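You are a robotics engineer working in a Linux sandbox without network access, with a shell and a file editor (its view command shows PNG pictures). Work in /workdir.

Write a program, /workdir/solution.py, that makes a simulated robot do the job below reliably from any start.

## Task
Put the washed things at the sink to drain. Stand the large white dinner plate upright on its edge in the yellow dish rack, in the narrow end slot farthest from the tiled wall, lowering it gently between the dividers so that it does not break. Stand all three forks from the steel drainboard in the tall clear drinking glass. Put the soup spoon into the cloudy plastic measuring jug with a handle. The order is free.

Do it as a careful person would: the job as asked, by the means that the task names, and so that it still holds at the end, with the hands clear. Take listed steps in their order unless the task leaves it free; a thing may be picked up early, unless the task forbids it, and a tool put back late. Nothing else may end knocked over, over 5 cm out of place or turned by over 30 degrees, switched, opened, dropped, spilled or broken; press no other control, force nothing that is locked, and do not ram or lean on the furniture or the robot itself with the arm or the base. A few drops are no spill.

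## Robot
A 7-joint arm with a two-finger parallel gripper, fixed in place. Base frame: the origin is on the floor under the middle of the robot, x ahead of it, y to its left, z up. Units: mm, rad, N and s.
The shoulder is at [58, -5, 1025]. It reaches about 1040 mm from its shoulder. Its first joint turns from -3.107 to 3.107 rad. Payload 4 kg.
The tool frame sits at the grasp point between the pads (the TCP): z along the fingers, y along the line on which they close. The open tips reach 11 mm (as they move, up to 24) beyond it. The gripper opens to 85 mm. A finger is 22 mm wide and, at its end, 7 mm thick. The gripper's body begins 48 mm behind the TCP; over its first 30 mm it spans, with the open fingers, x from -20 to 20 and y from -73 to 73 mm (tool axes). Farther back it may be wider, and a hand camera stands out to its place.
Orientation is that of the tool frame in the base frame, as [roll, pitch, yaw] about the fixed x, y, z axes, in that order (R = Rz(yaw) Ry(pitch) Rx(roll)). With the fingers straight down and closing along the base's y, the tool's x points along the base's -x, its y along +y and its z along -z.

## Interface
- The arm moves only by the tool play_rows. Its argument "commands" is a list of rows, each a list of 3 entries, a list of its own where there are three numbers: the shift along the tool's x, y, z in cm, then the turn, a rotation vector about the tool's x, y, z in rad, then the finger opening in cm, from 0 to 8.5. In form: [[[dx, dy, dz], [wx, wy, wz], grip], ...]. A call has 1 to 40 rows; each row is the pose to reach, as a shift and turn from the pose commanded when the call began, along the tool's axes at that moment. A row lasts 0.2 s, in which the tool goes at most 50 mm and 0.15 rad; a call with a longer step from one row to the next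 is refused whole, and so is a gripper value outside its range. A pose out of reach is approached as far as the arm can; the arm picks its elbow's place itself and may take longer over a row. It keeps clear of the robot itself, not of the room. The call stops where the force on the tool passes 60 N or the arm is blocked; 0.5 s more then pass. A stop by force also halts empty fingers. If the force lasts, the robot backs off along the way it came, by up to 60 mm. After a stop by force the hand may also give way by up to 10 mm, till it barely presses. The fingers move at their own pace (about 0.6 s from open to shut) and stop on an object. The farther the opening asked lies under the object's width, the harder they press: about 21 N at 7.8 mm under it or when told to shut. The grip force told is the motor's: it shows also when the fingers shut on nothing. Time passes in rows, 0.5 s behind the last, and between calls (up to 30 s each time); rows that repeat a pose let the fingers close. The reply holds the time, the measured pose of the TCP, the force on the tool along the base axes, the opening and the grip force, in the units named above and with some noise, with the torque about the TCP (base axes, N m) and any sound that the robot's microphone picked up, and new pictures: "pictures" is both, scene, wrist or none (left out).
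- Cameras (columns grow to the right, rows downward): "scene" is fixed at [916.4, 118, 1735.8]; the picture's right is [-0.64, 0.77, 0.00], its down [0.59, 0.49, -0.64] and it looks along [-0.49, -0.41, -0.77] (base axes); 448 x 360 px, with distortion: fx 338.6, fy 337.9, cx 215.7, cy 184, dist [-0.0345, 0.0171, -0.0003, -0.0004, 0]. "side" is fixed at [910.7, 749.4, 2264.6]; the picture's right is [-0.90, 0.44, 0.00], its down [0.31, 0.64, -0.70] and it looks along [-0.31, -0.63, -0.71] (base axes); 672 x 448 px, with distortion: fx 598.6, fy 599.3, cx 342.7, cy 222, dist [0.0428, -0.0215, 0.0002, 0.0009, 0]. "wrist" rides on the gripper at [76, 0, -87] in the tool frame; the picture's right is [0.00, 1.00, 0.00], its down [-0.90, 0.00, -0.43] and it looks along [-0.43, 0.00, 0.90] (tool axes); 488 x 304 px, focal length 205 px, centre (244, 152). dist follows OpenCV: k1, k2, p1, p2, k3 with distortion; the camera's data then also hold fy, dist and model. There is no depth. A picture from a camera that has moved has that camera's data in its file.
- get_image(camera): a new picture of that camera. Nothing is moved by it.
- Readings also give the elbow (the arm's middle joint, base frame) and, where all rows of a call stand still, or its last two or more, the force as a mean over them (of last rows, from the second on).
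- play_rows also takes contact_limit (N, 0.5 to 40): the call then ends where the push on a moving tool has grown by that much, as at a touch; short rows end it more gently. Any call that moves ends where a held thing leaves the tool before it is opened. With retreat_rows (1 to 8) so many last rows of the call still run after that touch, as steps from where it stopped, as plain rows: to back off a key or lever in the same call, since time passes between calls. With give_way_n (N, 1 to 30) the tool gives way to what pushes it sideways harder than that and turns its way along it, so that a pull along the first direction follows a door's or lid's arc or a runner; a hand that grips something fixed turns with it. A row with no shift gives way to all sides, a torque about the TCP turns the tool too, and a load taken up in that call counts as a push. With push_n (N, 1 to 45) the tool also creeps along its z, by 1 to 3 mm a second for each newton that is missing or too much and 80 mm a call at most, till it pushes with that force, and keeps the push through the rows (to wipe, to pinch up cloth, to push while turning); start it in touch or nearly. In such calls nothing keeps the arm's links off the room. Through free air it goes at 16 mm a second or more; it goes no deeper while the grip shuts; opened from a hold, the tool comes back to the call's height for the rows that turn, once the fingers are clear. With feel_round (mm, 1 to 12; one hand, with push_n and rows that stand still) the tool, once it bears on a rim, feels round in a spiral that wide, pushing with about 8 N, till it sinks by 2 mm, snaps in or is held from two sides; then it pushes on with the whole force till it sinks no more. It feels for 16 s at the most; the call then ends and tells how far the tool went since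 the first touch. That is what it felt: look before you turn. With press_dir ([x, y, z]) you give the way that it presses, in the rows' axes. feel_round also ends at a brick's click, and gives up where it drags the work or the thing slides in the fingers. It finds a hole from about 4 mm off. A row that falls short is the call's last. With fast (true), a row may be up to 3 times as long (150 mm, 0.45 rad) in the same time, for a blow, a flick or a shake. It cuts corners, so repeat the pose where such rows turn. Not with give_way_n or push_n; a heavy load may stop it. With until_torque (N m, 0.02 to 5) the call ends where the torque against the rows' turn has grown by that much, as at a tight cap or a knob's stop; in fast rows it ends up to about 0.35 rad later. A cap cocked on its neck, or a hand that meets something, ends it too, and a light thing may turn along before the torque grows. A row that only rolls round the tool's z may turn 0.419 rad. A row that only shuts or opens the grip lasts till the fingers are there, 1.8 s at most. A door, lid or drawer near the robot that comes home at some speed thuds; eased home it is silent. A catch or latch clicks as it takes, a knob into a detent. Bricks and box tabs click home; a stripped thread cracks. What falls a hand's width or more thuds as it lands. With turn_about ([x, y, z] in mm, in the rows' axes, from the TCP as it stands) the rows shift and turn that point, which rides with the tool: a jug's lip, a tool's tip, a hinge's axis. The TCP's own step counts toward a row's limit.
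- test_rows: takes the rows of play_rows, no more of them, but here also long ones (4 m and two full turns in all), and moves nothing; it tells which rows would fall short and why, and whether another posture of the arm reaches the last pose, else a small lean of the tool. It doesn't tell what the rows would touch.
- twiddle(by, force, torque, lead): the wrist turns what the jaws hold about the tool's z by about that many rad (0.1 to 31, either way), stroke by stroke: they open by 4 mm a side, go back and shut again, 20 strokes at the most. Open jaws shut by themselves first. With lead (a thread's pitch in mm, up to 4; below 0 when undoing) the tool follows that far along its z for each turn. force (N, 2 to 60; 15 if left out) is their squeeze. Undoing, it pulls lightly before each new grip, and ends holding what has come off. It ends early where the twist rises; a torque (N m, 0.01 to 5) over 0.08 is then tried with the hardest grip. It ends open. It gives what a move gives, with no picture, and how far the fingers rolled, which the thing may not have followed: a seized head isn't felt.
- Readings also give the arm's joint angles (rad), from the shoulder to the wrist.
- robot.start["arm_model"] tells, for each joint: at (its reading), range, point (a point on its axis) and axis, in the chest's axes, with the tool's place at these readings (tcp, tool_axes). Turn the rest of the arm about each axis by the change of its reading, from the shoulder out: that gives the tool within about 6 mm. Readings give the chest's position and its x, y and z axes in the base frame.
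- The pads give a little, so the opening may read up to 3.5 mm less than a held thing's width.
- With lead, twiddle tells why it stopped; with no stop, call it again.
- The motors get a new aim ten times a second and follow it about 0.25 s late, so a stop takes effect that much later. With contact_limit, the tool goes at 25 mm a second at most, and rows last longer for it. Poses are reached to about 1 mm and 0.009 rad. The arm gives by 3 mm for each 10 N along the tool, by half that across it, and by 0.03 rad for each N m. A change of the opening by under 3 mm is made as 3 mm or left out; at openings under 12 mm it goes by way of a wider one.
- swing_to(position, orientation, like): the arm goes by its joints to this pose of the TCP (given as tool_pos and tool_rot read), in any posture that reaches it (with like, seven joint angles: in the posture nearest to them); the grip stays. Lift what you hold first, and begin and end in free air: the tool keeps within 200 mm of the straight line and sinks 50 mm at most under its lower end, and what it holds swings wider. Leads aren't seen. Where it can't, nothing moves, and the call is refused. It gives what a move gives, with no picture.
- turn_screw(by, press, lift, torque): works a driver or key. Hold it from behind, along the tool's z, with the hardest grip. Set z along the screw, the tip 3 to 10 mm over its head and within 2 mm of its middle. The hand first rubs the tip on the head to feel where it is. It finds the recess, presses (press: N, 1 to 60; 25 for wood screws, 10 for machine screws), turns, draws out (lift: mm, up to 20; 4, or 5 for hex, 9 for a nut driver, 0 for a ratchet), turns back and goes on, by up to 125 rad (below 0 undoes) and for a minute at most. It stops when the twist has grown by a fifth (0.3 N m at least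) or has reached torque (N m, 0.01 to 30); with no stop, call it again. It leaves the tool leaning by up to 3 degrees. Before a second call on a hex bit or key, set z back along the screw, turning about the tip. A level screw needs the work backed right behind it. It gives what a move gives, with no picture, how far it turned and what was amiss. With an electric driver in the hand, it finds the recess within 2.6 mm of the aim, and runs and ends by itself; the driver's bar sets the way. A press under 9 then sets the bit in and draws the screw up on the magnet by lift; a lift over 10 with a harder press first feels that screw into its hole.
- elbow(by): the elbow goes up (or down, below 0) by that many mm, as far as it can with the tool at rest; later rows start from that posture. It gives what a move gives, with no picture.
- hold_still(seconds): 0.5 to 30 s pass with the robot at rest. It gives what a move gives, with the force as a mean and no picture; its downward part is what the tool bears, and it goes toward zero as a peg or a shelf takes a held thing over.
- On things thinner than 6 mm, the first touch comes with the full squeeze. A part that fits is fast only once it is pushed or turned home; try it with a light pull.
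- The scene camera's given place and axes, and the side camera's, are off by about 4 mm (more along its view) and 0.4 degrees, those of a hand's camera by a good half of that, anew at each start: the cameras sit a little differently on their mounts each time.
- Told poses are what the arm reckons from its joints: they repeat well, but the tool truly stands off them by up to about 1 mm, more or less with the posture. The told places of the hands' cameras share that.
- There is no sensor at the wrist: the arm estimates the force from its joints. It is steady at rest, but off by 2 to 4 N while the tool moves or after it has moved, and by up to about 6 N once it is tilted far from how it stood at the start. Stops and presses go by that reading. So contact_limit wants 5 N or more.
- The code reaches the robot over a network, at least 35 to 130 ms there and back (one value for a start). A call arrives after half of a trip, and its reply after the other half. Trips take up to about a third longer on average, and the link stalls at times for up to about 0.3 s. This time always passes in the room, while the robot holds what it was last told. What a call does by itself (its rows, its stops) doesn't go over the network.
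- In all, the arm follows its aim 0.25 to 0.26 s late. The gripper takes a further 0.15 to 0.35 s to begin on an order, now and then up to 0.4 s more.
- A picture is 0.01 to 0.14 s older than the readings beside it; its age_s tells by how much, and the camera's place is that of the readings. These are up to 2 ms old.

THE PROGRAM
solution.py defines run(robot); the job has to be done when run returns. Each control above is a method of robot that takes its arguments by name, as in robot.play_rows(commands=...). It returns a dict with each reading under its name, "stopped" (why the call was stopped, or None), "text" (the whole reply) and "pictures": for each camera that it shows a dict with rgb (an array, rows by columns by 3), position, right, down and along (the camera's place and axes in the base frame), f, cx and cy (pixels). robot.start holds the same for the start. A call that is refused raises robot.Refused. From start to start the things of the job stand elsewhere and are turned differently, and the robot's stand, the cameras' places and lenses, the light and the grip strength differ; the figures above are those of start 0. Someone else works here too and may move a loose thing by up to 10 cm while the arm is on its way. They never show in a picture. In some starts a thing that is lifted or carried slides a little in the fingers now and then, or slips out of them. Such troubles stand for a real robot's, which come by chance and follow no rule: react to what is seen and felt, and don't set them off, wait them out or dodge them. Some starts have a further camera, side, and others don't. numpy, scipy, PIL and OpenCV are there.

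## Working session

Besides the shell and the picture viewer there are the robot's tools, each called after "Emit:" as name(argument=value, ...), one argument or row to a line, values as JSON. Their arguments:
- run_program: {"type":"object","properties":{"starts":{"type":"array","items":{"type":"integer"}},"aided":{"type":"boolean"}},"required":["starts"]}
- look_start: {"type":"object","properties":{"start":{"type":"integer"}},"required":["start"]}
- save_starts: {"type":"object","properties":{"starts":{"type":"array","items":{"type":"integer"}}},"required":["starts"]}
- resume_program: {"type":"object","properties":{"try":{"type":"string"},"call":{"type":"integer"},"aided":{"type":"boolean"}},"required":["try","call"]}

Start 0 reads:
time: 0.0
tool_pos: [285.4, -245.3, 1223.3]
tool_rot: [3.142, 0.0, -3.14]
contact_force: [0.0, 0.0, 0.0]
ft_torque: [0.0, 0.0, 0.0]
finger_gap: 85.1
grip_force: 0.1
joint angles: [-0.414, 0.07, 0.471, 1.223, -0.033, 1.857, -2.265]
elbow: [87.0, -17.9, 1443.9]
chest position: [-0.0, 0.1, 1024.8]
chest axes: [[1.0, 0.0002, 0.0], [-0.0002, 1.0, 0.0], [0.0, 0.0, 1.0]]
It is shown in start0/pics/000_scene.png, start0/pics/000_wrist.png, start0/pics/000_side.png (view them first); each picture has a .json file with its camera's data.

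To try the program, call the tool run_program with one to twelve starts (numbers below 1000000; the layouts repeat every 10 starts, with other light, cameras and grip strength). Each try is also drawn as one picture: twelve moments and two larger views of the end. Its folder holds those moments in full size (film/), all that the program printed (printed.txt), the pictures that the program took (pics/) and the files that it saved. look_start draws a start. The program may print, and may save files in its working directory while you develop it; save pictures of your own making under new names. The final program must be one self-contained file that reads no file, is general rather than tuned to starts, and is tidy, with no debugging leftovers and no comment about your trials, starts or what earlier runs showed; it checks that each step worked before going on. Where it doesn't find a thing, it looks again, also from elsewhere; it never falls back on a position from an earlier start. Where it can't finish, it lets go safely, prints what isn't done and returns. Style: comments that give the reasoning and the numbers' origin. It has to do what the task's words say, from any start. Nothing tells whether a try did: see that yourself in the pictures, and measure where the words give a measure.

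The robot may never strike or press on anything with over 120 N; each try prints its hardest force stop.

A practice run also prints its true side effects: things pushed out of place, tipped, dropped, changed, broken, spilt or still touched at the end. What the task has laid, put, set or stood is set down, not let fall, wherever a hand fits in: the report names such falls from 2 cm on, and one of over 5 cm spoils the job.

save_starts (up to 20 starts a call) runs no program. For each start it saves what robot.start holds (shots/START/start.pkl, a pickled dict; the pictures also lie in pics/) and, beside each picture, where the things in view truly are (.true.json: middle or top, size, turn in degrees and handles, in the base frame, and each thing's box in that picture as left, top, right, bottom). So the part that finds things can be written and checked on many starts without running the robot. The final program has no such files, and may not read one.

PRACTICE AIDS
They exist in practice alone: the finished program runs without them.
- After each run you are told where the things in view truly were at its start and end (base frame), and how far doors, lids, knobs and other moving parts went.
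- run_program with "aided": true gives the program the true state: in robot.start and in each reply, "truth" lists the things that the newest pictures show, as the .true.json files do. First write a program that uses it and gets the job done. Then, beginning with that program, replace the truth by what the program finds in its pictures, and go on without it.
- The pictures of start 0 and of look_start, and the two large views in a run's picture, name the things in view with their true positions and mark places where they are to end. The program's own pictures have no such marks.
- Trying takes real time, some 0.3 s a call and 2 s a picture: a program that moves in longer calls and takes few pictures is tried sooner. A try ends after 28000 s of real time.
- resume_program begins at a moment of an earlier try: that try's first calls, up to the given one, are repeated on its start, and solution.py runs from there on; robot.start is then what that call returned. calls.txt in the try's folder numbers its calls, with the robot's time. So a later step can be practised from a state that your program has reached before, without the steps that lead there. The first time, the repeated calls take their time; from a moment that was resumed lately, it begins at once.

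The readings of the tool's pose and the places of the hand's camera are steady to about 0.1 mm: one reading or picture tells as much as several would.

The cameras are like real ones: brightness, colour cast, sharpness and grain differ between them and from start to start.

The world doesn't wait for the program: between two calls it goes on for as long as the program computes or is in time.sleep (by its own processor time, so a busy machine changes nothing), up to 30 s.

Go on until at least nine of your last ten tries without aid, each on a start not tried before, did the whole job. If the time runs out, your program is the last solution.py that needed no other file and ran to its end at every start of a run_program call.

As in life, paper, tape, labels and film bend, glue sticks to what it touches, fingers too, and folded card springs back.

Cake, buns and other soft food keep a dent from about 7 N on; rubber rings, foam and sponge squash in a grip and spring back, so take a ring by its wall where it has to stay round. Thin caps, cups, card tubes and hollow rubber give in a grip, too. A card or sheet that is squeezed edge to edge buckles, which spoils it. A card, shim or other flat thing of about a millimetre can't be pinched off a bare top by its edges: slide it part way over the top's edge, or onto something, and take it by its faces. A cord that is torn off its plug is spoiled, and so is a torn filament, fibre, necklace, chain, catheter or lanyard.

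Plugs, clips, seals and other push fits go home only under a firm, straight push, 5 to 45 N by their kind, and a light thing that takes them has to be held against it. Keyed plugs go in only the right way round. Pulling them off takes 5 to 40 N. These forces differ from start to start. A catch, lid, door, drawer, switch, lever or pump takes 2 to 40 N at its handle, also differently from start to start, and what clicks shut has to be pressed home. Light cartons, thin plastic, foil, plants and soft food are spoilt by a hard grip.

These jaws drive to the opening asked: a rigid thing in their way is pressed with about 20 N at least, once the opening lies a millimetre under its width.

```bash
cd /workdir && ls -laR . | head -50 && cat start0/pics/*.json && nproc && free -g && python3 -c "import cv2, numpy, scipy; print(cv2.__version__, numpy.__version__, scipy.__version__)"; python3 --version; pip list 2>/dev/null
```

```text
.:
total 16
drwxr-xr-x  4 agent agent 4096 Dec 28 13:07 .
drwxr-xr-x 22 root  root  4096 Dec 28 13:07 ..
drwxr-xr-x  2 agent agent 4096 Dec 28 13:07 pics
drwxr-xr-x  3 agent agent 4096 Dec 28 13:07 start0

./pics:
total 8
drwxr-xr-x 2 agent agent 4096 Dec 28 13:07 .
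drwxr-xr-x 4 agent agent 4096 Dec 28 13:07 ..

./start0:
total 12
drwxr-xr-x 3 agent agent 4096 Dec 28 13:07 .
drwxr-xr-x 4 agent agent 4096 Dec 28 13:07 ..
drwxr-xr-x 2 agent agent 4096 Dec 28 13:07 pics

./start0/pics:
total 872
drwxr-xr-x 2 agent agent   4096 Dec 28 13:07 .
drwxr-xr-x 3 agent agent   4096 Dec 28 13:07 ..
-rw-r--r-- 1 agent agent    275 Jan  1  1970 000_scene.json
-rw-r--r-- 1 agent agent 220827 Jan  1  1970 000_scene.png
-rw-r--r-- 1 agent agent    272 Jan  1  1970 000_side.json
-rw-r--r-- 1 agent agent 392116 Jan  1  1970 000_side.png
-rw-r--r-- 1 agent agent    194 Jan  1  1970 000_wrist.json
-rw-r--r-- 1 agent agent 254667 Jan  1  1970 000_wrist.png
{"position": [916.4, 118.0, 1735.8], "right": [-0.6391, 0.7692, 0.0], "down": [0.5937, 0.4933, -0.6358], "along": [-0.489, -0.4063, -0.7719], "f": 338.6, "cx": 215.7, "cy": 184.0, "fy": 337.9, "dist": [-0.0345, 0.0171, -0.0003, -0.0004, 0], "model": "radial", "age_s": 0.039}{"position": [910.7, 749.4, 2264.6], "right": [-0.8985, 0.439, 0.0], "down": [0.313, 0.6407, -0.7011], "along": [-0.3078, -0.6299, -0.7131], "f": 598.6, "cx": 342.7, "cy": 222.0, "fy": 599.3, "dist": [0.0428, -0.0215, 0.0002, 0.0009, 0], "model": "radial", "age_s": 0.064}{"position": [209.3, -246.4, 1310.3], "right": [-0.0016, 1.0, 0.0007], "down": [0.9027, 0.0011, 0.4303], "along": [0.4303, 0.0013, -0.9027], "f": 204.9, "cx": 244.0, "cy": 152.0, "age_s": 0.025}2
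               total        used        free      shared  buff/cache   available
Mem:               3           0           3           0           0           3
Swap:              0           0           0
4.12.0 2.3.5 1.16.1
Python 3.13.15
```

View /workdir/start0/pics/000_scene.png

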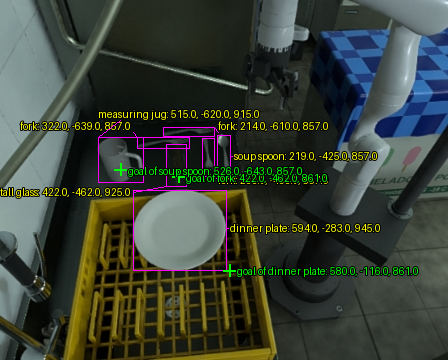

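View /workdir/start0/pics/000_wrist.png

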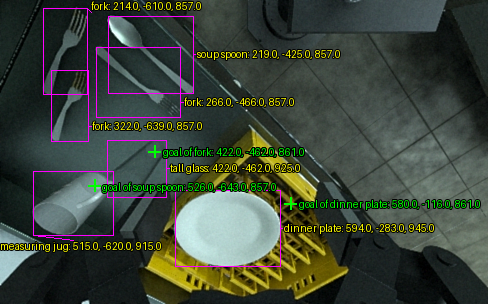

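View /workdir/start0/pics/000_side.png

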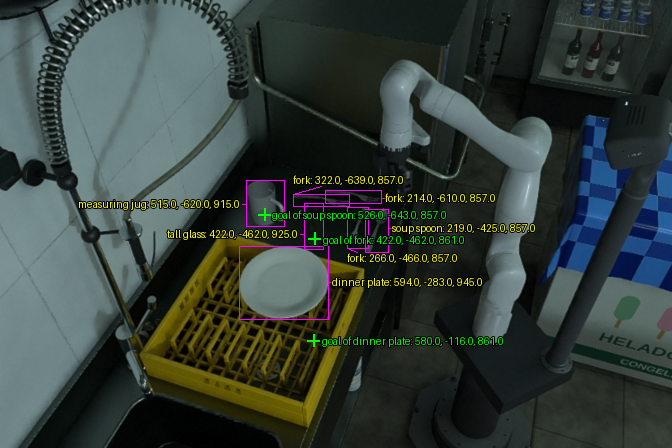

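Emit:
save_starts(
  starts=[0,1,2,3,4,5,6,7,8,9,10,11,12,13,14,15,16,17,18,19],
)

```text
shots/0: start.pkl, pics/000_scene.true.json, pics/000_wrist.true.json, pics/000_side.true.json
shots/1: start.pkl, pics/000_scene.true.json, pics/000_wrist.true.json, pics/000_side.true.json
shots/2: start.pkl, pics/000_scene.true.json, pics/000_wrist.true.json, pics/000_side.true.json
shots/3: start.pkl, pics/000_scene.true.json, pics/000_wrist.true.json, pics/000_side.true.json
shots/4: start.pkl, pics/000_scene.true.json, pics/000_wrist.true.json, pics/000_side.true.json
shots/5: start.pkl, pics/000_scene.true.json, pics/000_wrist.true.json, pics/000_side.true.json
shots/6: start.pkl, pics/000_scene.true.json, pics/000_wrist.true.json, pics/000_side.true.json
shots/7: start.pkl, pics/000_scene.true.json, pics/000_wrist.true.json, pics/000_side.true.json
shots/8: start.pkl, pics/000_scene.true.json, pics/000_wrist.true.json, pics/000_side.true.json
shots/9: start.pkl, pics/000_scene.true.json, pics/000_wrist.true.json, pics/000_side.true.json
shots/10: start.pkl, pics/000_scene.true.json, pics/000_wrist.true.json, pics/000_side.true.json
shots/11: start.pkl, pics/000_scene.true.json, pics/000_wrist.true.json, pics/000_side.true.json
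shots/12: start.pkl, pics/000_scene.true.json, pics/000_wrist.true.json, pics/000_side.true.json
shots/13: start.pkl, pics/000_scene.true.json, pics/000_wrist.true.json, pics/000_side.true.json
shots/14: start.pkl, pics/000_scene.true.json, pics/000_wrist.true.json, pics/000_side.true.json
shots/15: start.pkl, pics/000_scene.true.json, pics/000_wrist.true.json, pics/000_side.true.json
shots/16: start.pkl, pics/000_scene.true.json, pics/000_wrist.true.json, pics/000_side.true.json
shots/17: start.pkl, pics/000_scene.true.json, pics/000_wrist.true.json, pics/000_side.true.json
shots/18: start.pkl, pics/000_scene.true.json, pics/000_wrist.true.json, pics/000_side.true.json
shots/19: start.pkl, pics/000_scene.true.json, pics/000_wrist.true.json, pics/000_side.true.json
```

```bash
cd /workdir && ls -R shots/0 shots/1 && cat shots/0/pics/*.true.json && python3 -c "
import pickle,numpy as np
d=pickle.load(open('shots/0/start.pkl','rb'))
for k,v in d.items():
    if k=='pictures':
        for c,p in v.items(): print(c,{a:(b if a!='rgb' else b.shape) for a,b in p.items()})
    else: print(k,repr(v))
"
```

```text
shots/0:
pics
start.pkl

shots/0/pics:
000_scene.json
000_scene.png
000_scene.true.json
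000_side.json
000_side.png
000_side.true.json
000_wrist.json
000_wrist.png
000_wrist.true.json

shots/1:
pics
start.pkl

shots/1/pics:
000_scene.json
000_scene.png
000_scene.true.json
000_side.json
000_side.png
000_side.true.json
000_wrist.json
000_wrist.png
000_wrist.true.json
{"time_s": 0.0, "things": [{"name": "dinner plate", "centre": [594.0, -283.0, 945.0], "size": [250.0, 238.0, 28.0], "yaw": -135.0, "tilt": 2, "foot_top_z": [926.0, 964.0], "box": [133, 190, 226, 270]}, {"name": "dish rack's front slot", "top": [580.0, -116.0, 861.0], "size": [280.0, 44.0], "yaw": -135.0}, {"name": "fork", "centre": [322.0, -639.0, 857.0], "size": [197.0, 25.0, 15.0], "yaw": 140.0, "tilt": 0, "foot_top_z": [850.0, 865.0], "box": [137, 137, 189, 148]}, {"name": "tall glass", "centre": [422.0, -462.0, 925.0], "size": [60.0, 60.0, 150.0], "yaw": 105.0, "tilt": 0, "foot_top_z": [850.0, 1000.0], "box": [166, 144, 186, 186]}, {"name": "fork", "centre": [214.0, -610.0, 857.0], "size": [197.0, 25.0, 15.0], "yaw": 138.0, "tilt": 0, "foot_top_z": [850.0, 865.0], "box": [163, 127, 214, 136]}, {"name": "fork", "centre": [266.0, -466.0, 857.0], "size": [197.0, 25.0, 15.0], "yaw": 48.0, "tilt": 0, "foot_top_z": [850.0, 865.0], "box": [202, 138, 214, 176]}, {"name": "soup spoon", "centre": [219.0, -425.0, 857.0], "size": [192.0, 40.0, 15.0], "yaw": -135.0, "tilt": 0, "foot_top_z": [850.0, 865.0], "box": [217, 135, 230, 174]}, {"name": "measuring jug", "centre": [515.0, -620.0, 915.0], "size": [141.0, 86.0, 130.0], "yaw": -65.0, "tilt": 0, "foot_top_z": [850.0, 980.0], "box": [98, 137, 143, 182]}]}{"time_s": 0.0, "things": [{"name": "dinner plate", "centre": [594.0, -283.0, 945.0], "size": [250.0, 238.0, 28.0], "yaw": -135.0, "tilt": 2, "foot_top_z": [926.0, 964.0], "box": [239, 246, 328, 319]}, {"name":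 "dish rack's front slot", "top": [580.0, -116.0, 861.0], "size": [280.0, 44.0], "yaw": -135.0}, {"name": "fork", "centre": [322.0, -639.0, 857.0], "size": [197.0, 25.0, 15.0], "yaw": 140.0, "tilt": 0, "foot_top_z": [850.0, 865.0], "box": [293, 194, 349, 206]}, {"name": "tall glass", "centre": [422.0, -462.0, 925.0], "size": [60.0, 60.0, 150.0], "yaw": 105.0, "tilt": 0, "foot_top_z": [850.0, 1000.0], "box": [304, 203, 323, 249]}, {"name": "fork", "centre": [214.0, -610.0, 857.0], "size": [197.0, 25.0, 15.0], "yaw": 138.0, "tilt": 0, "foot_top_z": [850.0, 865.0], "box": [325, 190, 381, 203]}, {"name": "fork", "centre": [266.0, -466.0, 857.0], "size": [197.0, 25.0, 15.0], "yaw": 48.0, "tilt": 0, "foot_top_z": [850.0, 865.0], "box": [347, 207, 368, 248]}, {"name": "soup spoon", "centre": [219.0, -425.0, 857.0], "size": [192.0, 40.0, 15.0], "yaw": -135.0, "tilt": 0, "foot_top_z": [850.0, 865.0], "box": [365, 209, 388, 252]}, {"name": "measuring jug", "centre": [515.0, -620.0, 915.0], "size": [141.0, 86.0, 130.0], "yaw": -65.0, "tilt": 0, "foot_top_z": [850.0, 980.0], "box": [246, 180, 284, 226]}]}{"time_s": 0.0, "things": [{"name": "dinner plate", "centre": [594.0, -283.0, 945.0], "size": [250.0, 238.0, 28.0], "yaw": -135.0, "tilt": 2, "foot_top_z": [926.0, 964.0], "box": [175, 190, 280, 266]}, {"name": "dish rack's front slot", "top": [580.0, -116.0, 861.0], "size": [280.0, 44.0], "yaw": -135.0}, {"name": "fork", "centre": [322.0, -639.0, 857.0], "size": [197.0, 25.0, 15.0], "yaw": 140.0, "tilt": 0, "foot_top_z": [850.0, 865.0], "box": [51, 70, 88, 141]}, {"name": "tall glass", "centre": [422.0, -462.0, 925.0], "size": [60.0, 60.0, 150.0], "yaw": 105.0, "tilt": 0, "foot_top_z": [850.0, 1000.0], "box": [107, 140, 166, 197]}, {"name": "fork", "centre": [214.0, -610.0, 857.0],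 "size": [197.0, 25.0, 15.0], "yaw": 138.0, "tilt": 0, "foot_top_z": [850.0, 865.0], "box": [43, 8, 87, 94]}, {"name": "fork", "centre": [266.0, -466.0, 857.0], "size": [197.0, 25.0, 15.0], "yaw": 48.0, "tilt": 0, "foot_top_z": [850.0, 865.0], "box": [96, 47, 180, 117]}, {"name": "soup spoon", "centre": [219.0, -425.0, 857.0], "size": [192.0, 40.0, 15.0], "yaw": -135.0, "tilt": 0, "foot_top_z": [850.0, 865.0], "box": [108, 16, 193, 93]}, {"name": "measuring jug", "centre": [515.0, -620.0, 915.0], "size": [141.0, 86.0, 130.0], "yaw": -65.0, "tilt": 0, "foot_top_z": [850.0, 980.0], "box": [33, 171, 113, 235]}]}stopped None
text 'time: 0.0\ntool_pos: [285.4, -245.3, 1223.3]\ntool_rot: [3.142, 0.0, -3.14]\ncontact_force: [0.0, 0.0, 0.0]\nft_torque: [0.0, 0.0, 0.0]\nfinger_gap: 85.1\ngrip_force: 0.1\njoint angles: [-0.414, 0.07, 0.471, 1.223, -0.033, 1.857, -2.265]\nelbow: [87.0, -17.9, 1443.9]\nchest position: [-0.0, 0.1, 1024.8]\nchest axes: [[1.0, 0.0002, 0.0], [-0.0002, 1.0, 0.0], [0.0, 0.0, 1.0]]'
time 0.0
tool_pos [285.4, -245.3, 1223.3]
tool_rot [3.142, 0.0, -3.14]
contact_force [0.0, 0.0, 0.0]
ft_torque [0.0, 0.0, 0.0]
finger_gap 85.1
grip_force 0.1
joint angles [-0.414, 0.07, 0.471, 1.223, -0.033, 1.857, -2.265]
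elbow [87.0, -17.9, 1443.9]
chest position [-0.0, 0.1, 1024.8]
chest axes [[1.0, 0.0002, 0.0], [-0.0002, 1.0, 0.0], [0.0, 0.0, 1.0]]
scene {'position': array([ 916.4,  118. , 1735.8]), 'right': array([-0.6391,  0.7692,  0.    ]), 'down': array([ 0.5937,  0.4933, -0.6358]), 'along': array([-0.489 , -0.4063, -0.7719]), 'f': 338.6, 'cx': 215.7, 'cy': 184.0, 'fy': 337.9, 'dist': array([-0.0345,  0.0171, -0.0003, -0.0004,  0.    ]), 'model': 'radial', 'age_s': 0.039, 'rgb': (360, 448, 3)}
wrist {'position': array([ 209.3, -246.4, 1310.3]), 'right': array([-1.6e-03,  1.0e+00,  7.0e-04]), 'down': array([0.9027, 0.0011, 0.4303]), 'along': array([ 0.4303,  0.0013, -0.9027]), 'f': 204.9, 'cx': 244.0, 'cy': 152.0, 'age_s': 0.025, 'rgb': (304, 488, 3)}
side {'position': array([ 910.7,  749.4, 2264.6]), 'right': array([-0.8985,  0.439 ,  0.    ]), 'down': array([ 0.313 ,  0.6407, -0.7011]), 'along': array([-0.3078, -0.6299, -0.7131]), 'f': 598.6, 'cx': 342.7, 'cy': 222.0, 'fy': 599.3, 'dist': array([ 0.0428, -0.0215,  0.0002,  0.0009,  0.    ]), 'model': 'radial', 'age_s': 0.064, 'rgb': (448, 672, 3)}
arm_model {'at': [-0.41434, 0.06929, 0.47124, 1.2226, -0.03299, 1.85773, -2.26544], 'range': [[-3.05433, 3.05433], [-2.19911, 2.19911], [-3.05433, 3.05433], [0.03491, 2.53073], [-3.05433, 3.05433], [-2.04204, 2.04204], [-3.05433, 3.05433]], 'point': [[60.0, 0.0, -128.4], [57.8, -4.9, 0.0], [68.6, -16.6, 209.9], [86.9, -18.4, 419.6], [219.9, -167.9, 478.2], [285.1, -245.8, 508.1], [285.2, -245.6, 340.7]], 'axis': [[0.0, 0.0, 1.0], [0.4026, 0.9154, 0.0], [-0.0633, 0.0279, -0.9976], [0.7733, 0.6333, -0.0314], [-0.6147, 0.7365, -0.2823], [0.7677, 0.6408, 0.0003], [0.0002, -0.0007, 1.0]], 'slides': [False, False, False, False, False, False, False], 'tcp': [285.2, -245.5, 198.6], 'tool_axes':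 [[-1.0, -0.0009, 0.0002], [-0.0009, 1.0, 0.0007], [-0.0002, 0.0007, -1.0]]}
```

```bash
cd /workdir && python3 -c "
import pickle,json,numpy as np
for s in range(20):
    d=pickle.load(open(f'shots/{s}/start.pkl','rb'))
    print('== start',s,d['tool_pos'],d['tool_rot'],d['chest position'],d['joint angles'], [k for k in ('scene','side','wrist') if k in d], d['scene']['position'],d['scene']['f'], d['wrist']['f'], d['wrist']['rgb'].shape,d['scene']['rgb'].shape)
    seen={}
    for c in ('side','scene','wrist'):
        t=json.load(open(f'shots/{s}/pics/000_{c}.true.json'))
        for th in t['things']:
            key=(th['name'],tuple(th.get('centre',th.get('top'))))
            seen.setdefault(key,[th,[]])[1].append(c)
    for k,(th,cs) in sorted(seen.items()):
        print('   ',th['name'],th.get('centre',th.get('top')),th['size'],th['yaw'],th.get('tilt'),th.get('foot_top_z'),cs if len(cs)<3 else '')
"
```

```text
Traceback (most recent call last):
  File "<string>", line 5, in <module>
    print('== start',s,d['tool_pos'],d['tool_rot'],d['chest position'],d['joint angles'], [k for k in ('scene','side','wrist') if k in d], d['scene']['position'],d['scene']['f'], d['wrist']['f'], d['wrist']['rgb'].shape,d['scene']['rgb'].shape)
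                                                                                                                                           ~^^^^^^^^^
KeyError: 'scene'
```

```bash
cd /workdir && python3 -c "
import pickle,json,numpy as np
for s in range(20):
    d=pickle.load(open(f'shots/{s}/start.pkl','rb'))
    P=d['pictures']
    print('== start',s,d['tool_pos'],d['tool_rot'],d['chest position'],d['joint angles'], list(P), P['scene']['position'],P['scene']['f'], P['wrist']['f'], P['wrist']['rgb'].shape,P['scene']['rgb'].shape)
    seen={}
    for c in ('side','scene','wrist'):
        t=json.load(open(f'shots/{s}/pics/000_{c}.true.json'))
        for th in t['things']:
            key=(th['name'],tuple(th.get('centre',th.get('top'))))
            seen.setdefault(key,[th,[]])[1].append(c)
    for k,(th,cs) in sorted(seen.items()):
        print('   ',th['name'],th.get('centre',th.get('top')),th['size'],th['yaw'],th.get('tilt'),th.get('foot_top_z'),cs if len(cs)<3 else '')
"
```

```text
== start 0 [285.4, -245.3, 1223.3] [3.142, 0.0, -3.14] [-0.0, 0.1, 1024.8] [-0.414, 0.07, 0.471, 1.223, -0.033, 1.857, -2.265] ['scene', 'wrist', 'side'] [ 916.4  118.  1735.8] 338.6 204.9 (304, 488, 3) (360, 448, 3)
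    dinner plate [594.0, -283.0, 945.0] [250.0, 238.0, 28.0] -135.0 2 [926.0, 964.0] 
    dish rack's front slot [580.0, -116.0, 861.0] [280.0, 44.0] -135.0 None None 
    fork [214.0, -610.0, 857.0] [197.0, 25.0, 15.0] 138.0 0 [850.0, 865.0] 
    fork [266.0, -466.0, 857.0] [197.0, 25.0, 15.0] 48.0 0 [850.0, 865.0] 
    fork [322.0, -639.0, 857.0] [197.0, 25.0, 15.0] 140.0 0 [850.0, 865.0] 
    measuring jug [515.0, -620.0, 915.0] [141.0, 86.0, 130.0] -65.0 0 [850.0, 980.0] 
    soup spoon [219.0, -425.0, 857.0] [192.0, 40.0, 15.0] -135.0 0 [850.0, 865.0] 
    tall glass [422.0, -462.0, 925.0] [60.0, 60.0, 150.0] 105.0 0 [850.0, 1000.0] 
== start 1 [383.4, -254.0, 1191.4] [3.142, 0.0, -3.141] [0.0, 0.1, 1024.7] [-0.55, 0.248, 0.175, 1.107, -0.044, 1.789, -2.431] ['scene', 'wrist', 'side'] [ 900.6  610.7 1738.5] 466.7 204.9 (304, 488, 3) (360, 448, 3)
    dinner plate [523.0, -283.0, 945.0] [250.0, 238.0, 28.0] -135.0 2 [926.0, 964.0] 
    dish rack [620.0, -226.0, 900.0] [455.0, 455.0, 100.0] -135.0 0 [850.0, 950.0] 
    dish rack's front slot [510.0, -116.0, 861.0] [280.0, 44.0] -135.0 None None 
    fork [151.0, -618.0, 857.0] [197.0, 25.0, 15.0] -34.0 0 [850.0, 865.0] 
    fork [341.0, -670.0, 857.0] [197.0, 25.0, 15.0] 142.0 0 [850.0, 865.0] 
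    fork [371.0, -501.0, 857.0] [197.0, 25.0, 15.0] -174.0 0 [850.0, 865.0] 
    measuring jug [555.0, -626.0, 915.0] [141.0, 86.0, 130.0] 69.0 0 [850.0, 980.0] 
    soup spoon [204.0, -419.0, 857.0] [192.0, 40.0, 15.0] -120.0 0 [850.0, 865.0] Traceback (most recent call last):
  File "<string>", line 14, in <module>
    print('   ',th['name'],th.get('centre',th.get('top')),th['size'],th['yaw'],th.get('tilt'),th.get('foot_top_z'),cs if len(cs)<3 else '')
                                                          ~~^^^^^^^^
KeyError: 'size'
```

```bash
cd /workdir && python3 -c "
import pickle,json,numpy as np
for s in range(20):
    d=pickle.load(open(f'shots/{s}/start.pkl','rb'))
    P=d['pictures']
    print('== start',s,d['tool_pos'],d['chest position'], P['scene']['position'],P['scene']['f'], P['wrist']['f'], P['wrist']['rgb'].shape,P['scene']['rgb'].shape)
    if s>11: continue
    seen={}
    for c in ('side','scene','wrist'):
        t=json.load(open(f'shots/{s}/pics/000_{c}.true.json'))
        for th in t['things']:
            if 'size' not in th: print(th); continue
            key=(th['name'],tuple(th.get('centre',th.get('top'))))
            seen.setdefault(key,[th,[]])[1].append(c)
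    for k,(th,cs) in sorted(seen.items()):
        print('   ',th['name'],th.get('centre',th.get('top')),th['size'],th['yaw'],th.get('tilt'),th.get('foot_top_z'),cs if len(cs)<3 else '')
"
```

```text
== start 0 [285.4, -245.3, 1223.3] [-0.0, 0.1, 1024.8] [ 916.4  118.  1735.8] 338.6 204.9 (304, 488, 3) (360, 448, 3)
    dinner plate [594.0, -283.0, 945.0] [250.0, 238.0, 28.0] -135.0 2 [926.0, 964.0] 
    dish rack's front slot [580.0, -116.0, 861.0] [280.0, 44.0] -135.0 None None 
    fork [214.0, -610.0, 857.0] [197.0, 25.0, 15.0] 138.0 0 [850.0, 865.0] 
    fork [266.0, -466.0, 857.0] [197.0, 25.0, 15.0] 48.0 0 [850.0, 865.0] 
    fork [322.0, -639.0, 857.0] [197.0, 25.0, 15.0] 140.0 0 [850.0, 865.0] 
    measuring jug [515.0, -620.0, 915.0] [141.0, 86.0, 130.0] -65.0 0 [850.0, 980.0] 
    soup spoon [219.0, -425.0, 857.0] [192.0, 40.0, 15.0] -135.0 0 [850.0, 865.0] 
    tall glass [422.0, -462.0, 925.0] [60.0, 60.0, 150.0] 105.0 0 [850.0, 1000.0] 
== start 1 [383.4, -254.0, 1191.4] [0.0, 0.1, 1024.7] [ 900.6  610.7 1738.5] 466.7 204.9 (304, 488, 3) (360, 448, 3)
{'name': 'spray gun lever', 'centre': [828.0, -257.0, 1258.0], 'handles': [[821.0, -258.0, 1284.0]], 'moves': 'turns', 'axis': [-0.17, 0.98, -0.02], 'pivot': [845.0, -255.0, 1209.0], 'now': -0.0, 'shut_open': [0.0, 11.0]}
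{'name': 'spray gun lever', 'centre': [828.0, -257.0, 1258.0], 'handles': [[821.0, -258.0, 1284.0]], 'moves': 'turns', 'axis': [-0.17, 0.98, -0.02], 'pivot': [845.0, -255.0, 1209.0], 'now': -0.0, 'shut_open': [0.0, 11.0], 'box': [29, 123, 36, 171]}
{'name': 'spray gun lever', 'centre': [828.0, -257.0, 1258.0], 'handles': [[821.0, -258.0, 1284.0]], 'moves': 'turns', 'axis': [-0.17, 0.98, -0.02], 'pivot': [845.0, -255.0, 1209.0], 'now': -0.0, 'shut_open': [0.0, 11.0]}
    dinner plate [523.0, -283.0, 945.0] [250.0, 238.0, 28.0] -135.0 2 [926.0, 964.0] 
    dish rack [620.0, -226.0, 900.0] [455.0, 455.0, 100.0] -135.0 0 [850.0, 950.0] 
    dish rack's front slot [510.0, -116.0, 861.0] [280.0, 44.0] -135.0 None None 
    fork [151.0, -618.0, 857.0] [197.0, 25.0, 15.0] -34.0 0 [850.0, 865.0] 
    fork [341.0, -670.0, 857.0] [197.0, 25.0, 15.0] 142.0 0 [850.0, 865.0] 
    fork [371.0, -501.0, 857.0] [197.0, 25.0, 15.0] -174.0 0 [850.0, 865.0] 
    measuring jug [555.0, -626.0, 915.0] [141.0, 86.0, 130.0] 69.0 0 [850.0, 980.0] 
    soup spoon [204.0, -419.0, 857.0] [192.0, 40.0, 15.0] -120.0 0 [850.0, 865.0] 
    tall glass [329.0, -343.0, 925.0] [60.0, 60.0, 150.0] -131.0 0 [850.0, 1000.0] 
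== start 2 [25.0, -375.3, 1191.0] [-0.1, 0.0, 1024.8] [ 740.4  289.1 1704.8] 405.4 204.9 (304, 488, 3) (360, 448, 3)
{'name': 'hood casing', 'centre': [-98.0, -788.0, 1208.0], 'moves': 'slides', 'axis': [0.0, 0.0, 1.0], 'now': -0.0, 'shut_open': [0.0, 420.0], 'box': [310, -7, 562, 229]}
{'name': 'hood casing', 'centre': [-98.0, -788.0, 1208.0], 'moves': 'slides', 'axis': [0.0, 0.0, 1.0], 'now': -0.0, 'shut_open': [0.0, 420.0], 'box': [124, -5, 328, 143]}
{'name': 'hood casing', 'centre': [-98.0, -788.0, 1208.0], 'moves': 'slides', 'axis': [0.0, 0.0, 1.0], 'now': -0.0, 'shut_open': [0.0, 420.0], 'box': [0, 0, 201, 276]}
    dinner plate [558.0, -248.0, 945.0] [250.0, 238.0, 28.0] -135.0 2 [926.0, 964.0] 
    dish rack's front slot [545.0, -80.0, 861.0] [280.0, 44.0] -135.0 None None 
    fork [154.0, -555.0, 857.0] [197.0, 25.0, 15.0] -48.0 0 [850.0, 865.0] 
    fork [254.0, -450.0, 857.0] [197.0, 25.0, 15.0] 41.0 0 [850.0, 865.0] 
    fork [472.0, -601.0, 857.0] [197.0, 25.0, 15.0] -79.0 0 [850.0, 865.0] 
    measuring jug [638.0, -575.0, 915.0] [141.0, 86.0, 130.0] 134.0 0 [850.0, 980.0] 
    soup spoon [183.0, -390.0, 857.0] [192.0, 40.0, 15.0] -135.0 0 [850.0, 865.0] 
    tall glass [332.0, -283.0, 925.0] [60.0, 60.0, 150.0] 122.0 0 [850.0, 1000.0] 
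== start 3 [103.3, -361.5, 1191.1] [-0.3, -0.2, 1024.7] [ 869.4 -104.3 1902. ] 446.4 204.9 (304, 488, 3) (360, 448, 3)
    dinner plate [488.0, -248.0, 945.0] [250.0, 238.0, 28.0] -135.0 2 [926.0, 964.0] 
    dish rack's front slot [474.0, -80.0, 861.0] [280.0, 44.0] -135.0 None None 
    fork [203.0, -483.0, 857.0] [197.0, 25.0, 15.0] -135.0 0 [850.0, 865.0] 
    fork [215.0, -659.0, 857.0] [197.0, 25.0, 15.0] -77.0 0 [850.0, 865.0] 
    fork [220.0, -372.0, 857.0] [197.0, 25.0, 15.0] -134.0 0 [850.0, 865.0] 
    measuring jug [350.0, -428.0, 915.0] [141.0, 86.0, 130.0] 45.0 0 [850.0, 980.0] 
    soup spoon [92.0, -377.0, 857.0] [192.0, 40.0, 15.0] -127.0 2 [849.0, 866.0] 
    tall glass [212.0, -254.0, 925.0] [60.0, 60.0, 150.0] -37.0 1 [850.0, 1001.0] 
== start 4 [375.6, -265.3, 1191.0] [-0.1, -0.1, 1024.9] [ 638.9  357.9 1766.3] 318.5 204.9 (304, 488, 3) (360, 448, 3)
    dinner plate [594.0, -212.0, 945.0] [250.0, 238.0, 28.0] -135.0 2 [926.0, 964.0] 
    dish rack's front slot [580.0, -45.0, 861.0] [280.0, 44.0] -135.0 None None 
    fork [176.0, -446.0, 857.0] [197.0, 25.0, 15.0] -123.0 0 [850.0, 865.0] 
    fork [325.0, -616.0, 857.0] [197.0, 25.0, 15.0] -105.0 0 [850.0, 865.0] 
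    fork [409.0, -469.0, 857.0] [197.0, 25.0, 15.0] 122.0 0 [850.0, 865.0] 
    measuring jug [616.0, -529.0, 915.0] [141.0, 86.0, 130.0] -145.0 0 [850.0, 980.0] 
    soup spoon [283.0, -247.0, 857.0] [192.0, 40.0, 15.0] 41.0 2 [849.0, 866.0] 
    tall glass [418.0, -330.0, 925.0] [60.0, 60.0, 150.0] -173.0 0 [850.0, 1000.0] 
== start 5 [260.6, -271.1, 1191.2] [-0.0, 0.1, 1024.8] [ 957.7  120.9 1636.9] 332.0 204.9 (304, 488, 3) (360, 448, 3)
    dinner plate [523.0, -283.0, 945.0] [250.0, 238.0, 28.0] -135.0 2 [926.0, 964.0] 
    dish rack's front slot [510.0, -116.0, 861.0] [280.0, 44.0] -135.0 None None 
    fork [73.0, -576.0, 857.0] [197.0, 25.0, 15.0] 154.0 0 [850.0, 865.0] 
    fork [238.0, -519.0, 857.0] [197.0, 25.0, 15.0] -135.0 0 [850.0, 865.0] 
    fork [284.0, -565.0, 857.0] [197.0, 25.0, 15.0] -135.0 0 [850.0, 865.0] 
    measuring jug [305.0, -699.0, 915.0] [141.0, 86.0, 130.0] 72.0 0 [850.0, 980.0] 
    soup spoon [148.0, -425.0, 857.0] [192.0, 40.0, 15.0] -135.0 0 [850.0, 865.0] 
    tall glass [329.0, -395.0, 925.0] [60.0, 60.0, 150.0] -160.0 0 [850.0, 1000.0] 
== start 6 [35.8, -374.1, 1216.9] [-0.1, 0.1, 1024.8] [1102.8   -7.6 1680.5] 362.2 204.9 (304, 488, 3) (360, 448, 3)
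{'name': 'hood casing', 'centre': [-62.0, -752.0, 1208.0], 'moves': 'slides', 'axis': [0.0, 0.0, 1.0], 'now': -0.0, 'shut_open': [0.0, 420.0], 'box': [279, -8, 585, 233]}
{'name': 'dishwasher hood', 'centre': [-46.0, -768.0, 1088.0], 'handles': [[-223.0, -513.0, 968.0]], 'moves': 'turns', 'axis': [0.71, 0.71, 0.0], 'pivot': [225.0, -1031.0, 1375.0], 'now': -0.0, 'shut_open': [0.0, 56.0], 'box': [259, -8, 575, 211]}
{'name': 'hood casing', 'centre': [-62.0, -752.0, 1208.0], 'moves': 'slides', 'axis': [0.0, 0.0, 1.0], 'now': -0.0, 'shut_open': [0.0, 420.0], 'box': [-20, -5, 200, 176]}
{'name': 'dishwasher hood', 'centre': [-46.0, -768.0, 1088.0], 'handles': [[-223.0, -513.0, 968.0]], 'moves': 'turns', 'axis': [0.71, 0.71, 0.0], 'pivot': [225.0, -1031.0, 1375.0], 'now': -0.0, 'shut_open': [0.0, 56.0], 'box': [-20, 25, 221, 106]}
{'name': 'hood casing', 'centre': [-62.0, -752.0, 1208.0], 'moves': 'slides', 'axis': [0.0, 0.0, 1.0], 'now': -0.0, 'shut_open': [0.0, 420.0], 'box': [0, 0, 222, 280]}
{'name': 'dishwasher hood', 'centre': [-46.0, -768.0, 1088.0], 'handles': [[-223.0, -513.0, 968.0]], 'moves': 'turns', 'axis': [0.71, 0.71, 0.0], 'pivot': [225.0, -1031.0, 1375.0], 'now': -0.0, 'shut_open': [0.0, 56.0], 'box': [69, 0, 262, 254]}
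    dinner plate [594.0, -212.0, 945.0] [250.0, 238.0, 28.0] -135.0 2 [926.0, 964.0] 
    dish rack's front slot [580.0, -45.0, 861.0] [280.0, 44.0] -135.0 None None 
    fork [263.0, -402.0, 857.0] [197.0, 25.0, 15.0] -135.0 0 [850.0, 865.0] 
    fork [307.0, -555.0, 857.0] [197.0, 25.0, 15.0] -136.0 0 [850.0, 865.0] 
    fork [309.0, -448.0, 857.0] [197.0, 25.0, 15.0] -135.0 0 [850.0, 865.0] 
    measuring jug [490.0, -543.0, 915.0] [141.0, 86.0, 130.0] 57.0 0 [850.0, 980.0] 
    soup spoon [218.0, -354.0, 857.0] [192.0, 40.0, 15.0] -135.0 0 [850.0, 865.0] 
    tall glass [331.0, -231.0, 925.0] [60.0, 60.0, 150.0] -6.0 0 [850.0, 1000.0] 
== start 7 [222.9, -303.6, 1191.2] [-0.1, 0.0, 1024.8] [ 718.5  399.2 1690.2] 409.1 204.9 (304, 488, 3) (360, 448, 3)
    dinner plate [558.0, -248.0, 945.0] [250.0, 238.0, 28.0] -135.0 2 [926.0, 964.0] 
    dish rack's front slot [545.0, -81.0, 861.0] [280.0, 44.0] -135.0 None None 
    fork [227.0, -437.0, 857.0] [197.0, 25.0, 15.0] -135.0 0 [850.0, 865.0] 
    fork [335.0, -629.0, 857.0] [197.0, 25.0, 15.0] -66.0 0 [850.0, 865.0] 
    fork [427.0, -441.0, 857.0] [197.0, 25.0, 15.0] 76.0 0 [850.0, 865.0] 
    measuring jug [534.0, -558.0, 915.0] [141.0, 86.0, 130.0] -153.0 0 [850.0, 980.0] 
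    soup spoon [183.0, -390.0, 857.0] [192.0, 40.0, 15.0] -135.0 0 [850.0, 865.0] 
    tall glass [351.0, -343.0, 925.0] [60.0, 60.0, 150.0] 8.0 0 [850.0, 1000.0] 
== start 8 [198.8, -319.4, 1191.2] [-0.0, -0.1, 1024.7] [ 601.7  536.2 1590. ] 423.8 204.9 (304, 488, 3) (360, 448, 3)
    dinner plate [558.0, -248.0, 945.0] [250.0, 238.0, 28.0] -135.0 2 [926.0, 964.0] 
    dish rack's front slot [545.0, -81.0, 861.0] [280.0, 44.0] -135.0 None None 
    fork [293.0, -439.0, 857.0] [197.0, 25.0, 15.0] 54.0 0 [850.0, 865.0] 
    fork [345.0, -707.0, 857.0] [197.0, 25.0, 15.0] 83.0 0 [850.0, 865.0] 
    fork [398.0, -417.0, 857.0] [197.0, 25.0, 15.0] 43.0 0 [850.0, 865.0] 
    measuring jug [520.0, -599.0, 915.0] [141.0, 86.0, 130.0] 156.0 0 [850.0, 980.0] 
    soup spoon [183.0, -390.0, 857.0] [192.0, 40.0, 15.0] -135.0 0 [850.0, 865.0] 
    tall glass [288.0, -273.0, 925.0] [60.0, 60.0, 150.0] 167.0 0 [850.0, 1000.0] 
== start 9 [-8.8, -376.2, 1191.5] [-0.1, 0.1, 1024.8] [ 894.3  149.6 1867.5] 367.2 204.9 (304, 488, 3) (360, 448, 3)
{'name': 'hood casing', 'centre': [-98.0, -787.0, 1208.0], 'moves': 'slides', 'axis': [0.0, 0.0, 1.0], 'now': -0.0, 'shut_open': [0.0, 420.0], 'box': [261, 315, 688, 453]}
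{'name': 'dishwasher hood', 'centre': [-81.0, -804.0, 1088.0], 'handles': [[-258.0, -548.0, 968.0]], 'moves': 'turns', 'axis': [0.71, 0.71, 0.0], 'pivot': [190.0, -1066.0, 1375.0], 'now': -0.0, 'shut_open': [0.0, 56.0]}
{'name': 'hood casing', 'centre': [-98.0, -787.0, 1208.0], 'moves': 'slides', 'axis': [0.0, 0.0, 1.0], 'now': -0.0, 'shut_open': [0.0, 420.0], 'box': [53, -5, 251, 122]}
{'name': 'dishwasher hood', 'centre': [-81.0, -804.0, 1088.0], 'handles': [[-258.0, -548.0, 968.0]], 'moves': 'turns', 'axis': [0.71, 0.71, 0.0], 'pivot': [190.0, -1066.0, 1375.0], 'now': -0.0, 'shut_open': [0.0, 56.0], 'box': [34, -5, 266, 93]}
{'name': 'hood casing', 'centre': [-98.0, -787.0, 1208.0], 'moves': 'slides', 'axis': [0.0, 0.0, 1.0], 'now': -0.0, 'shut_open': [0.0, 420.0], 'box': [0, 0, 203, 292]}
{'name': 'dishwasher hood', 'centre': [-81.0, -804.0, 1088.0], 'handles': [[-258.0, -548.0, 968.0]], 'moves': 'turns', 'axis': [0.71, 0.71, 0.0], 'pivot': [190.0, -1066.0, 1375.0], 'now': -0.0, 'shut_open': [0.0, 56.0], 'box': [63, 0, 236, 249]}
    dinner plate [558.0, -248.0, 945.0] [250.0, 238.0, 28.0] -135.0 2 [926.0, 964.0] 
    dish rack's front slot [545.0, -81.0, 861.0] [280.0, 44.0] -135.0 None None 
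    fork [202.0, -461.0, 857.0] [197.0, 25.0, 15.0] -126.0 0 [850.0, 865.0] 
    fork [347.0, -757.0, 857.0] [197.0, 25.0, 15.0] -35.0 0 [850.0, 865.0] 
    fork [482.0, -549.0, 857.0] [197.0, 25.0, 15.0] 9.0 0 [850.0, 865.0] 
    measuring jug [303.0, -523.0, 915.0] [141.0, 86.0, 130.0] 44.0 0 [850.0, 980.0] 
    soup spoon [183.0, -390.0, 857.0] [192.0, 40.0, 15.0] -135.0 0 [850.0, 865.0] 
    tall glass [369.0, -344.0, 925.0] [60.0, 60.0, 150.0] -34.0 0 [850.0, 1000.0] 
== start 10 [248.6, -283.2, 1220.0] [0.2, -0.1, 1024.7] [ 783.7  393.1 1528.4] 394.6 204.9 (304, 488, 3) (360, 448, 3)
    dinner plate [594.0, -283.0, 945.0] [250.0, 238.0, 28.0] -135.0 2 [926.0, 964.0] 
    dish rack's front slot [580.0, -116.0, 861.0] [280.0, 44.0] -135.0 None None 
    fork [214.0, -610.0, 857.0] [197.0, 25.0, 15.0] 138.0 0 [850.0, 865.0] 
    fork [266.0, -466.0, 857.0] [197.0, 25.0, 15.0] 48.0 0 [850.0, 865.0] 
    fork [322.0, -639.0, 857.0] [197.0, 25.0, 15.0] 140.0 0 [850.0, 865.0] 
    measuring jug [515.0, -620.0, 915.0] [141.0, 86.0, 130.0] -65.0 0 [850.0, 980.0] 
    soup spoon [219.0, -425.0, 857.0] [192.0, 40.0, 15.0] -135.0 0 [850.0, 865.0] 
    tall glass [422.0, -462.0, 925.0] [60.0, 60.0, 150.0] 105.0 0 [850.0, 1000.0] 
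== start 11 [364.5, -94.0, 1191.0] [-0.1, 0.2, 1024.9] [-178.  -365.1 1803.5] 367.6 204.9 (304, 488, 3) (360, 448, 3)
    dinner plate [523.0, -283.0, 945.0] [250.0, 238.0, 28.0] -135.0 2 [926.0, 964.0] 
    dish rack [620.0, -226.0, 900.0] [455.0, 455.0, 100.0] -135.0 0 [850.0, 950.0] 
    dish rack's front slot [510.0, -116.0, 861.0] [280.0, 44.0] -135.0 None None 
    fork [151.0, -618.0, 857.0] [197.0, 25.0, 15.0] -34.0 0 [850.0, 865.0] 
    fork [341.0, -671.0, 857.0] [197.0, 25.0, 15.0] 142.0 0 [850.0, 865.0] 
    fork [371.0, -501.0, 857.0] [197.0, 25.0, 15.0] -174.0 0 [850.0, 865.0] 
    measuring jug [554.0, -626.0, 915.0] [141.0, 86.0, 130.0] 69.0 0 [850.0, 980.0] 
    soup spoon [204.0, -419.0, 857.0] [192.0, 40.0, 15.0] -120.0 0 [850.0, 865.0] 
    tall glass [329.0, -343.0, 925.0] [60.0, 60.0, 150.0] -131.0 0 [850.0, 1000.0] 
== start 12 [64.7, -370.8, 1191.8] [0.0, -0.0, 1024.6] [ 789.9  374.1 1572.2] 402.2 204.9 (304, 488, 3) (360, 448, 3)
== start 13 [111.6, -359.8, 1216.4] [0.1, -0.0, 1024.7] [ 648.8  250.1 1881.3] 471.2 204.9 (304, 488, 3) (360, 448, 3)
== start 14 [480.7, 119.2, 1129.3] [0.1, -0.1, 1024.7] [ 845.6  417.2 1596.1] 407.9 204.9 (304, 488, 3) (360, 448, 3)
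== start 15 [354.5, -126.3, 1190.9] [-0.1, -0.1, 1025.0] [-248.7 -242.9 1801.9] 362.8 204.9 (304, 488, 3) (360, 448, 3)
== start 16 [203.9, -316.2, 1191.3] [-0.1, 0.1, 1024.8] [ 817.3  424.  1607.9] 401.3 204.9 (304, 488, 3) (360, 448, 3)
== start 17 [88.2, -365.4, 1190.5] [-0.0, 0.1, 1024.9] [ 914.7  191.9 1764.5] 367.5 204.9 (304, 488, 3) (360, 448, 3)
== start 18 [234.6, -294.2, 1191.3] [0.1, -0.1, 1024.8] [ 528.1  397.2 1791.9] 335.1 204.9 (304, 488, 3) (360, 448, 3)
== start 19 [354.5, -127.4, 1191.6] [0.0, 0.1, 1024.8] [ 969.2  275.2 1716.9] 360.8 204.9 (304, 488, 3) (360, 448, 3)
```

```bash
cd /workdir && mkdir -p viz && cat > mont.py <<'E'
import cv2,sys,numpy as np
def mont(imgs,cols,scale=1.0,gamma=1.0):
    ims=[]
    for im in imgs:
        if isinstance(im,str): im=cv2.imread(im)
        if im.ndim==2: im=cv2.cvtColor(im,cv2.COLOR_GRAY2BGR)
        if gamma!=1: im=(255*(im/255.)**gamma).astype(np.uint8)
        if scale!=1: im=cv2.resize(im,None,fx=scale,fy=scale,interpolation=cv2.INTER_CUBIC if scale>1 else cv2.INTER_AREA)
        ims.append(im)
    h=max(i.shape[0] for i in ims);w=max(i.shape[1] for i in ims)
    rows=(len(ims)+cols-1)//cols
    M=np.zeros((rows*h,cols*w,3),np.uint8)
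    for k,i in enumerate(ims):
        M[k//cols*h:k//cols*h+i.shape[0],k%cols*w:k%cols*w+i.shape[1]]=i
    return M
if __name__=='__main__':
    cv2.imwrite(sys.argv[1],mont(sys.argv[5:],int(sys.argv[2]),float(sys.argv[3]),float(sys.argv[4])))
E
python3 mont.py viz/a.png 4 1 0.7 shots/{0,1,2,3,4,5,6,7,8,9,11,15}/pics/000_scene.png
python3 mont.py viz/b.png 3 1 0.7 shots/{0,1,2,3,4,5,6,7,8,9,11,15}/pics/000_wrist.png
python3 mont.py viz/c.png 1 2.5 0.6 shots/0/pics/000_side.png
```

```text
(no output)
```

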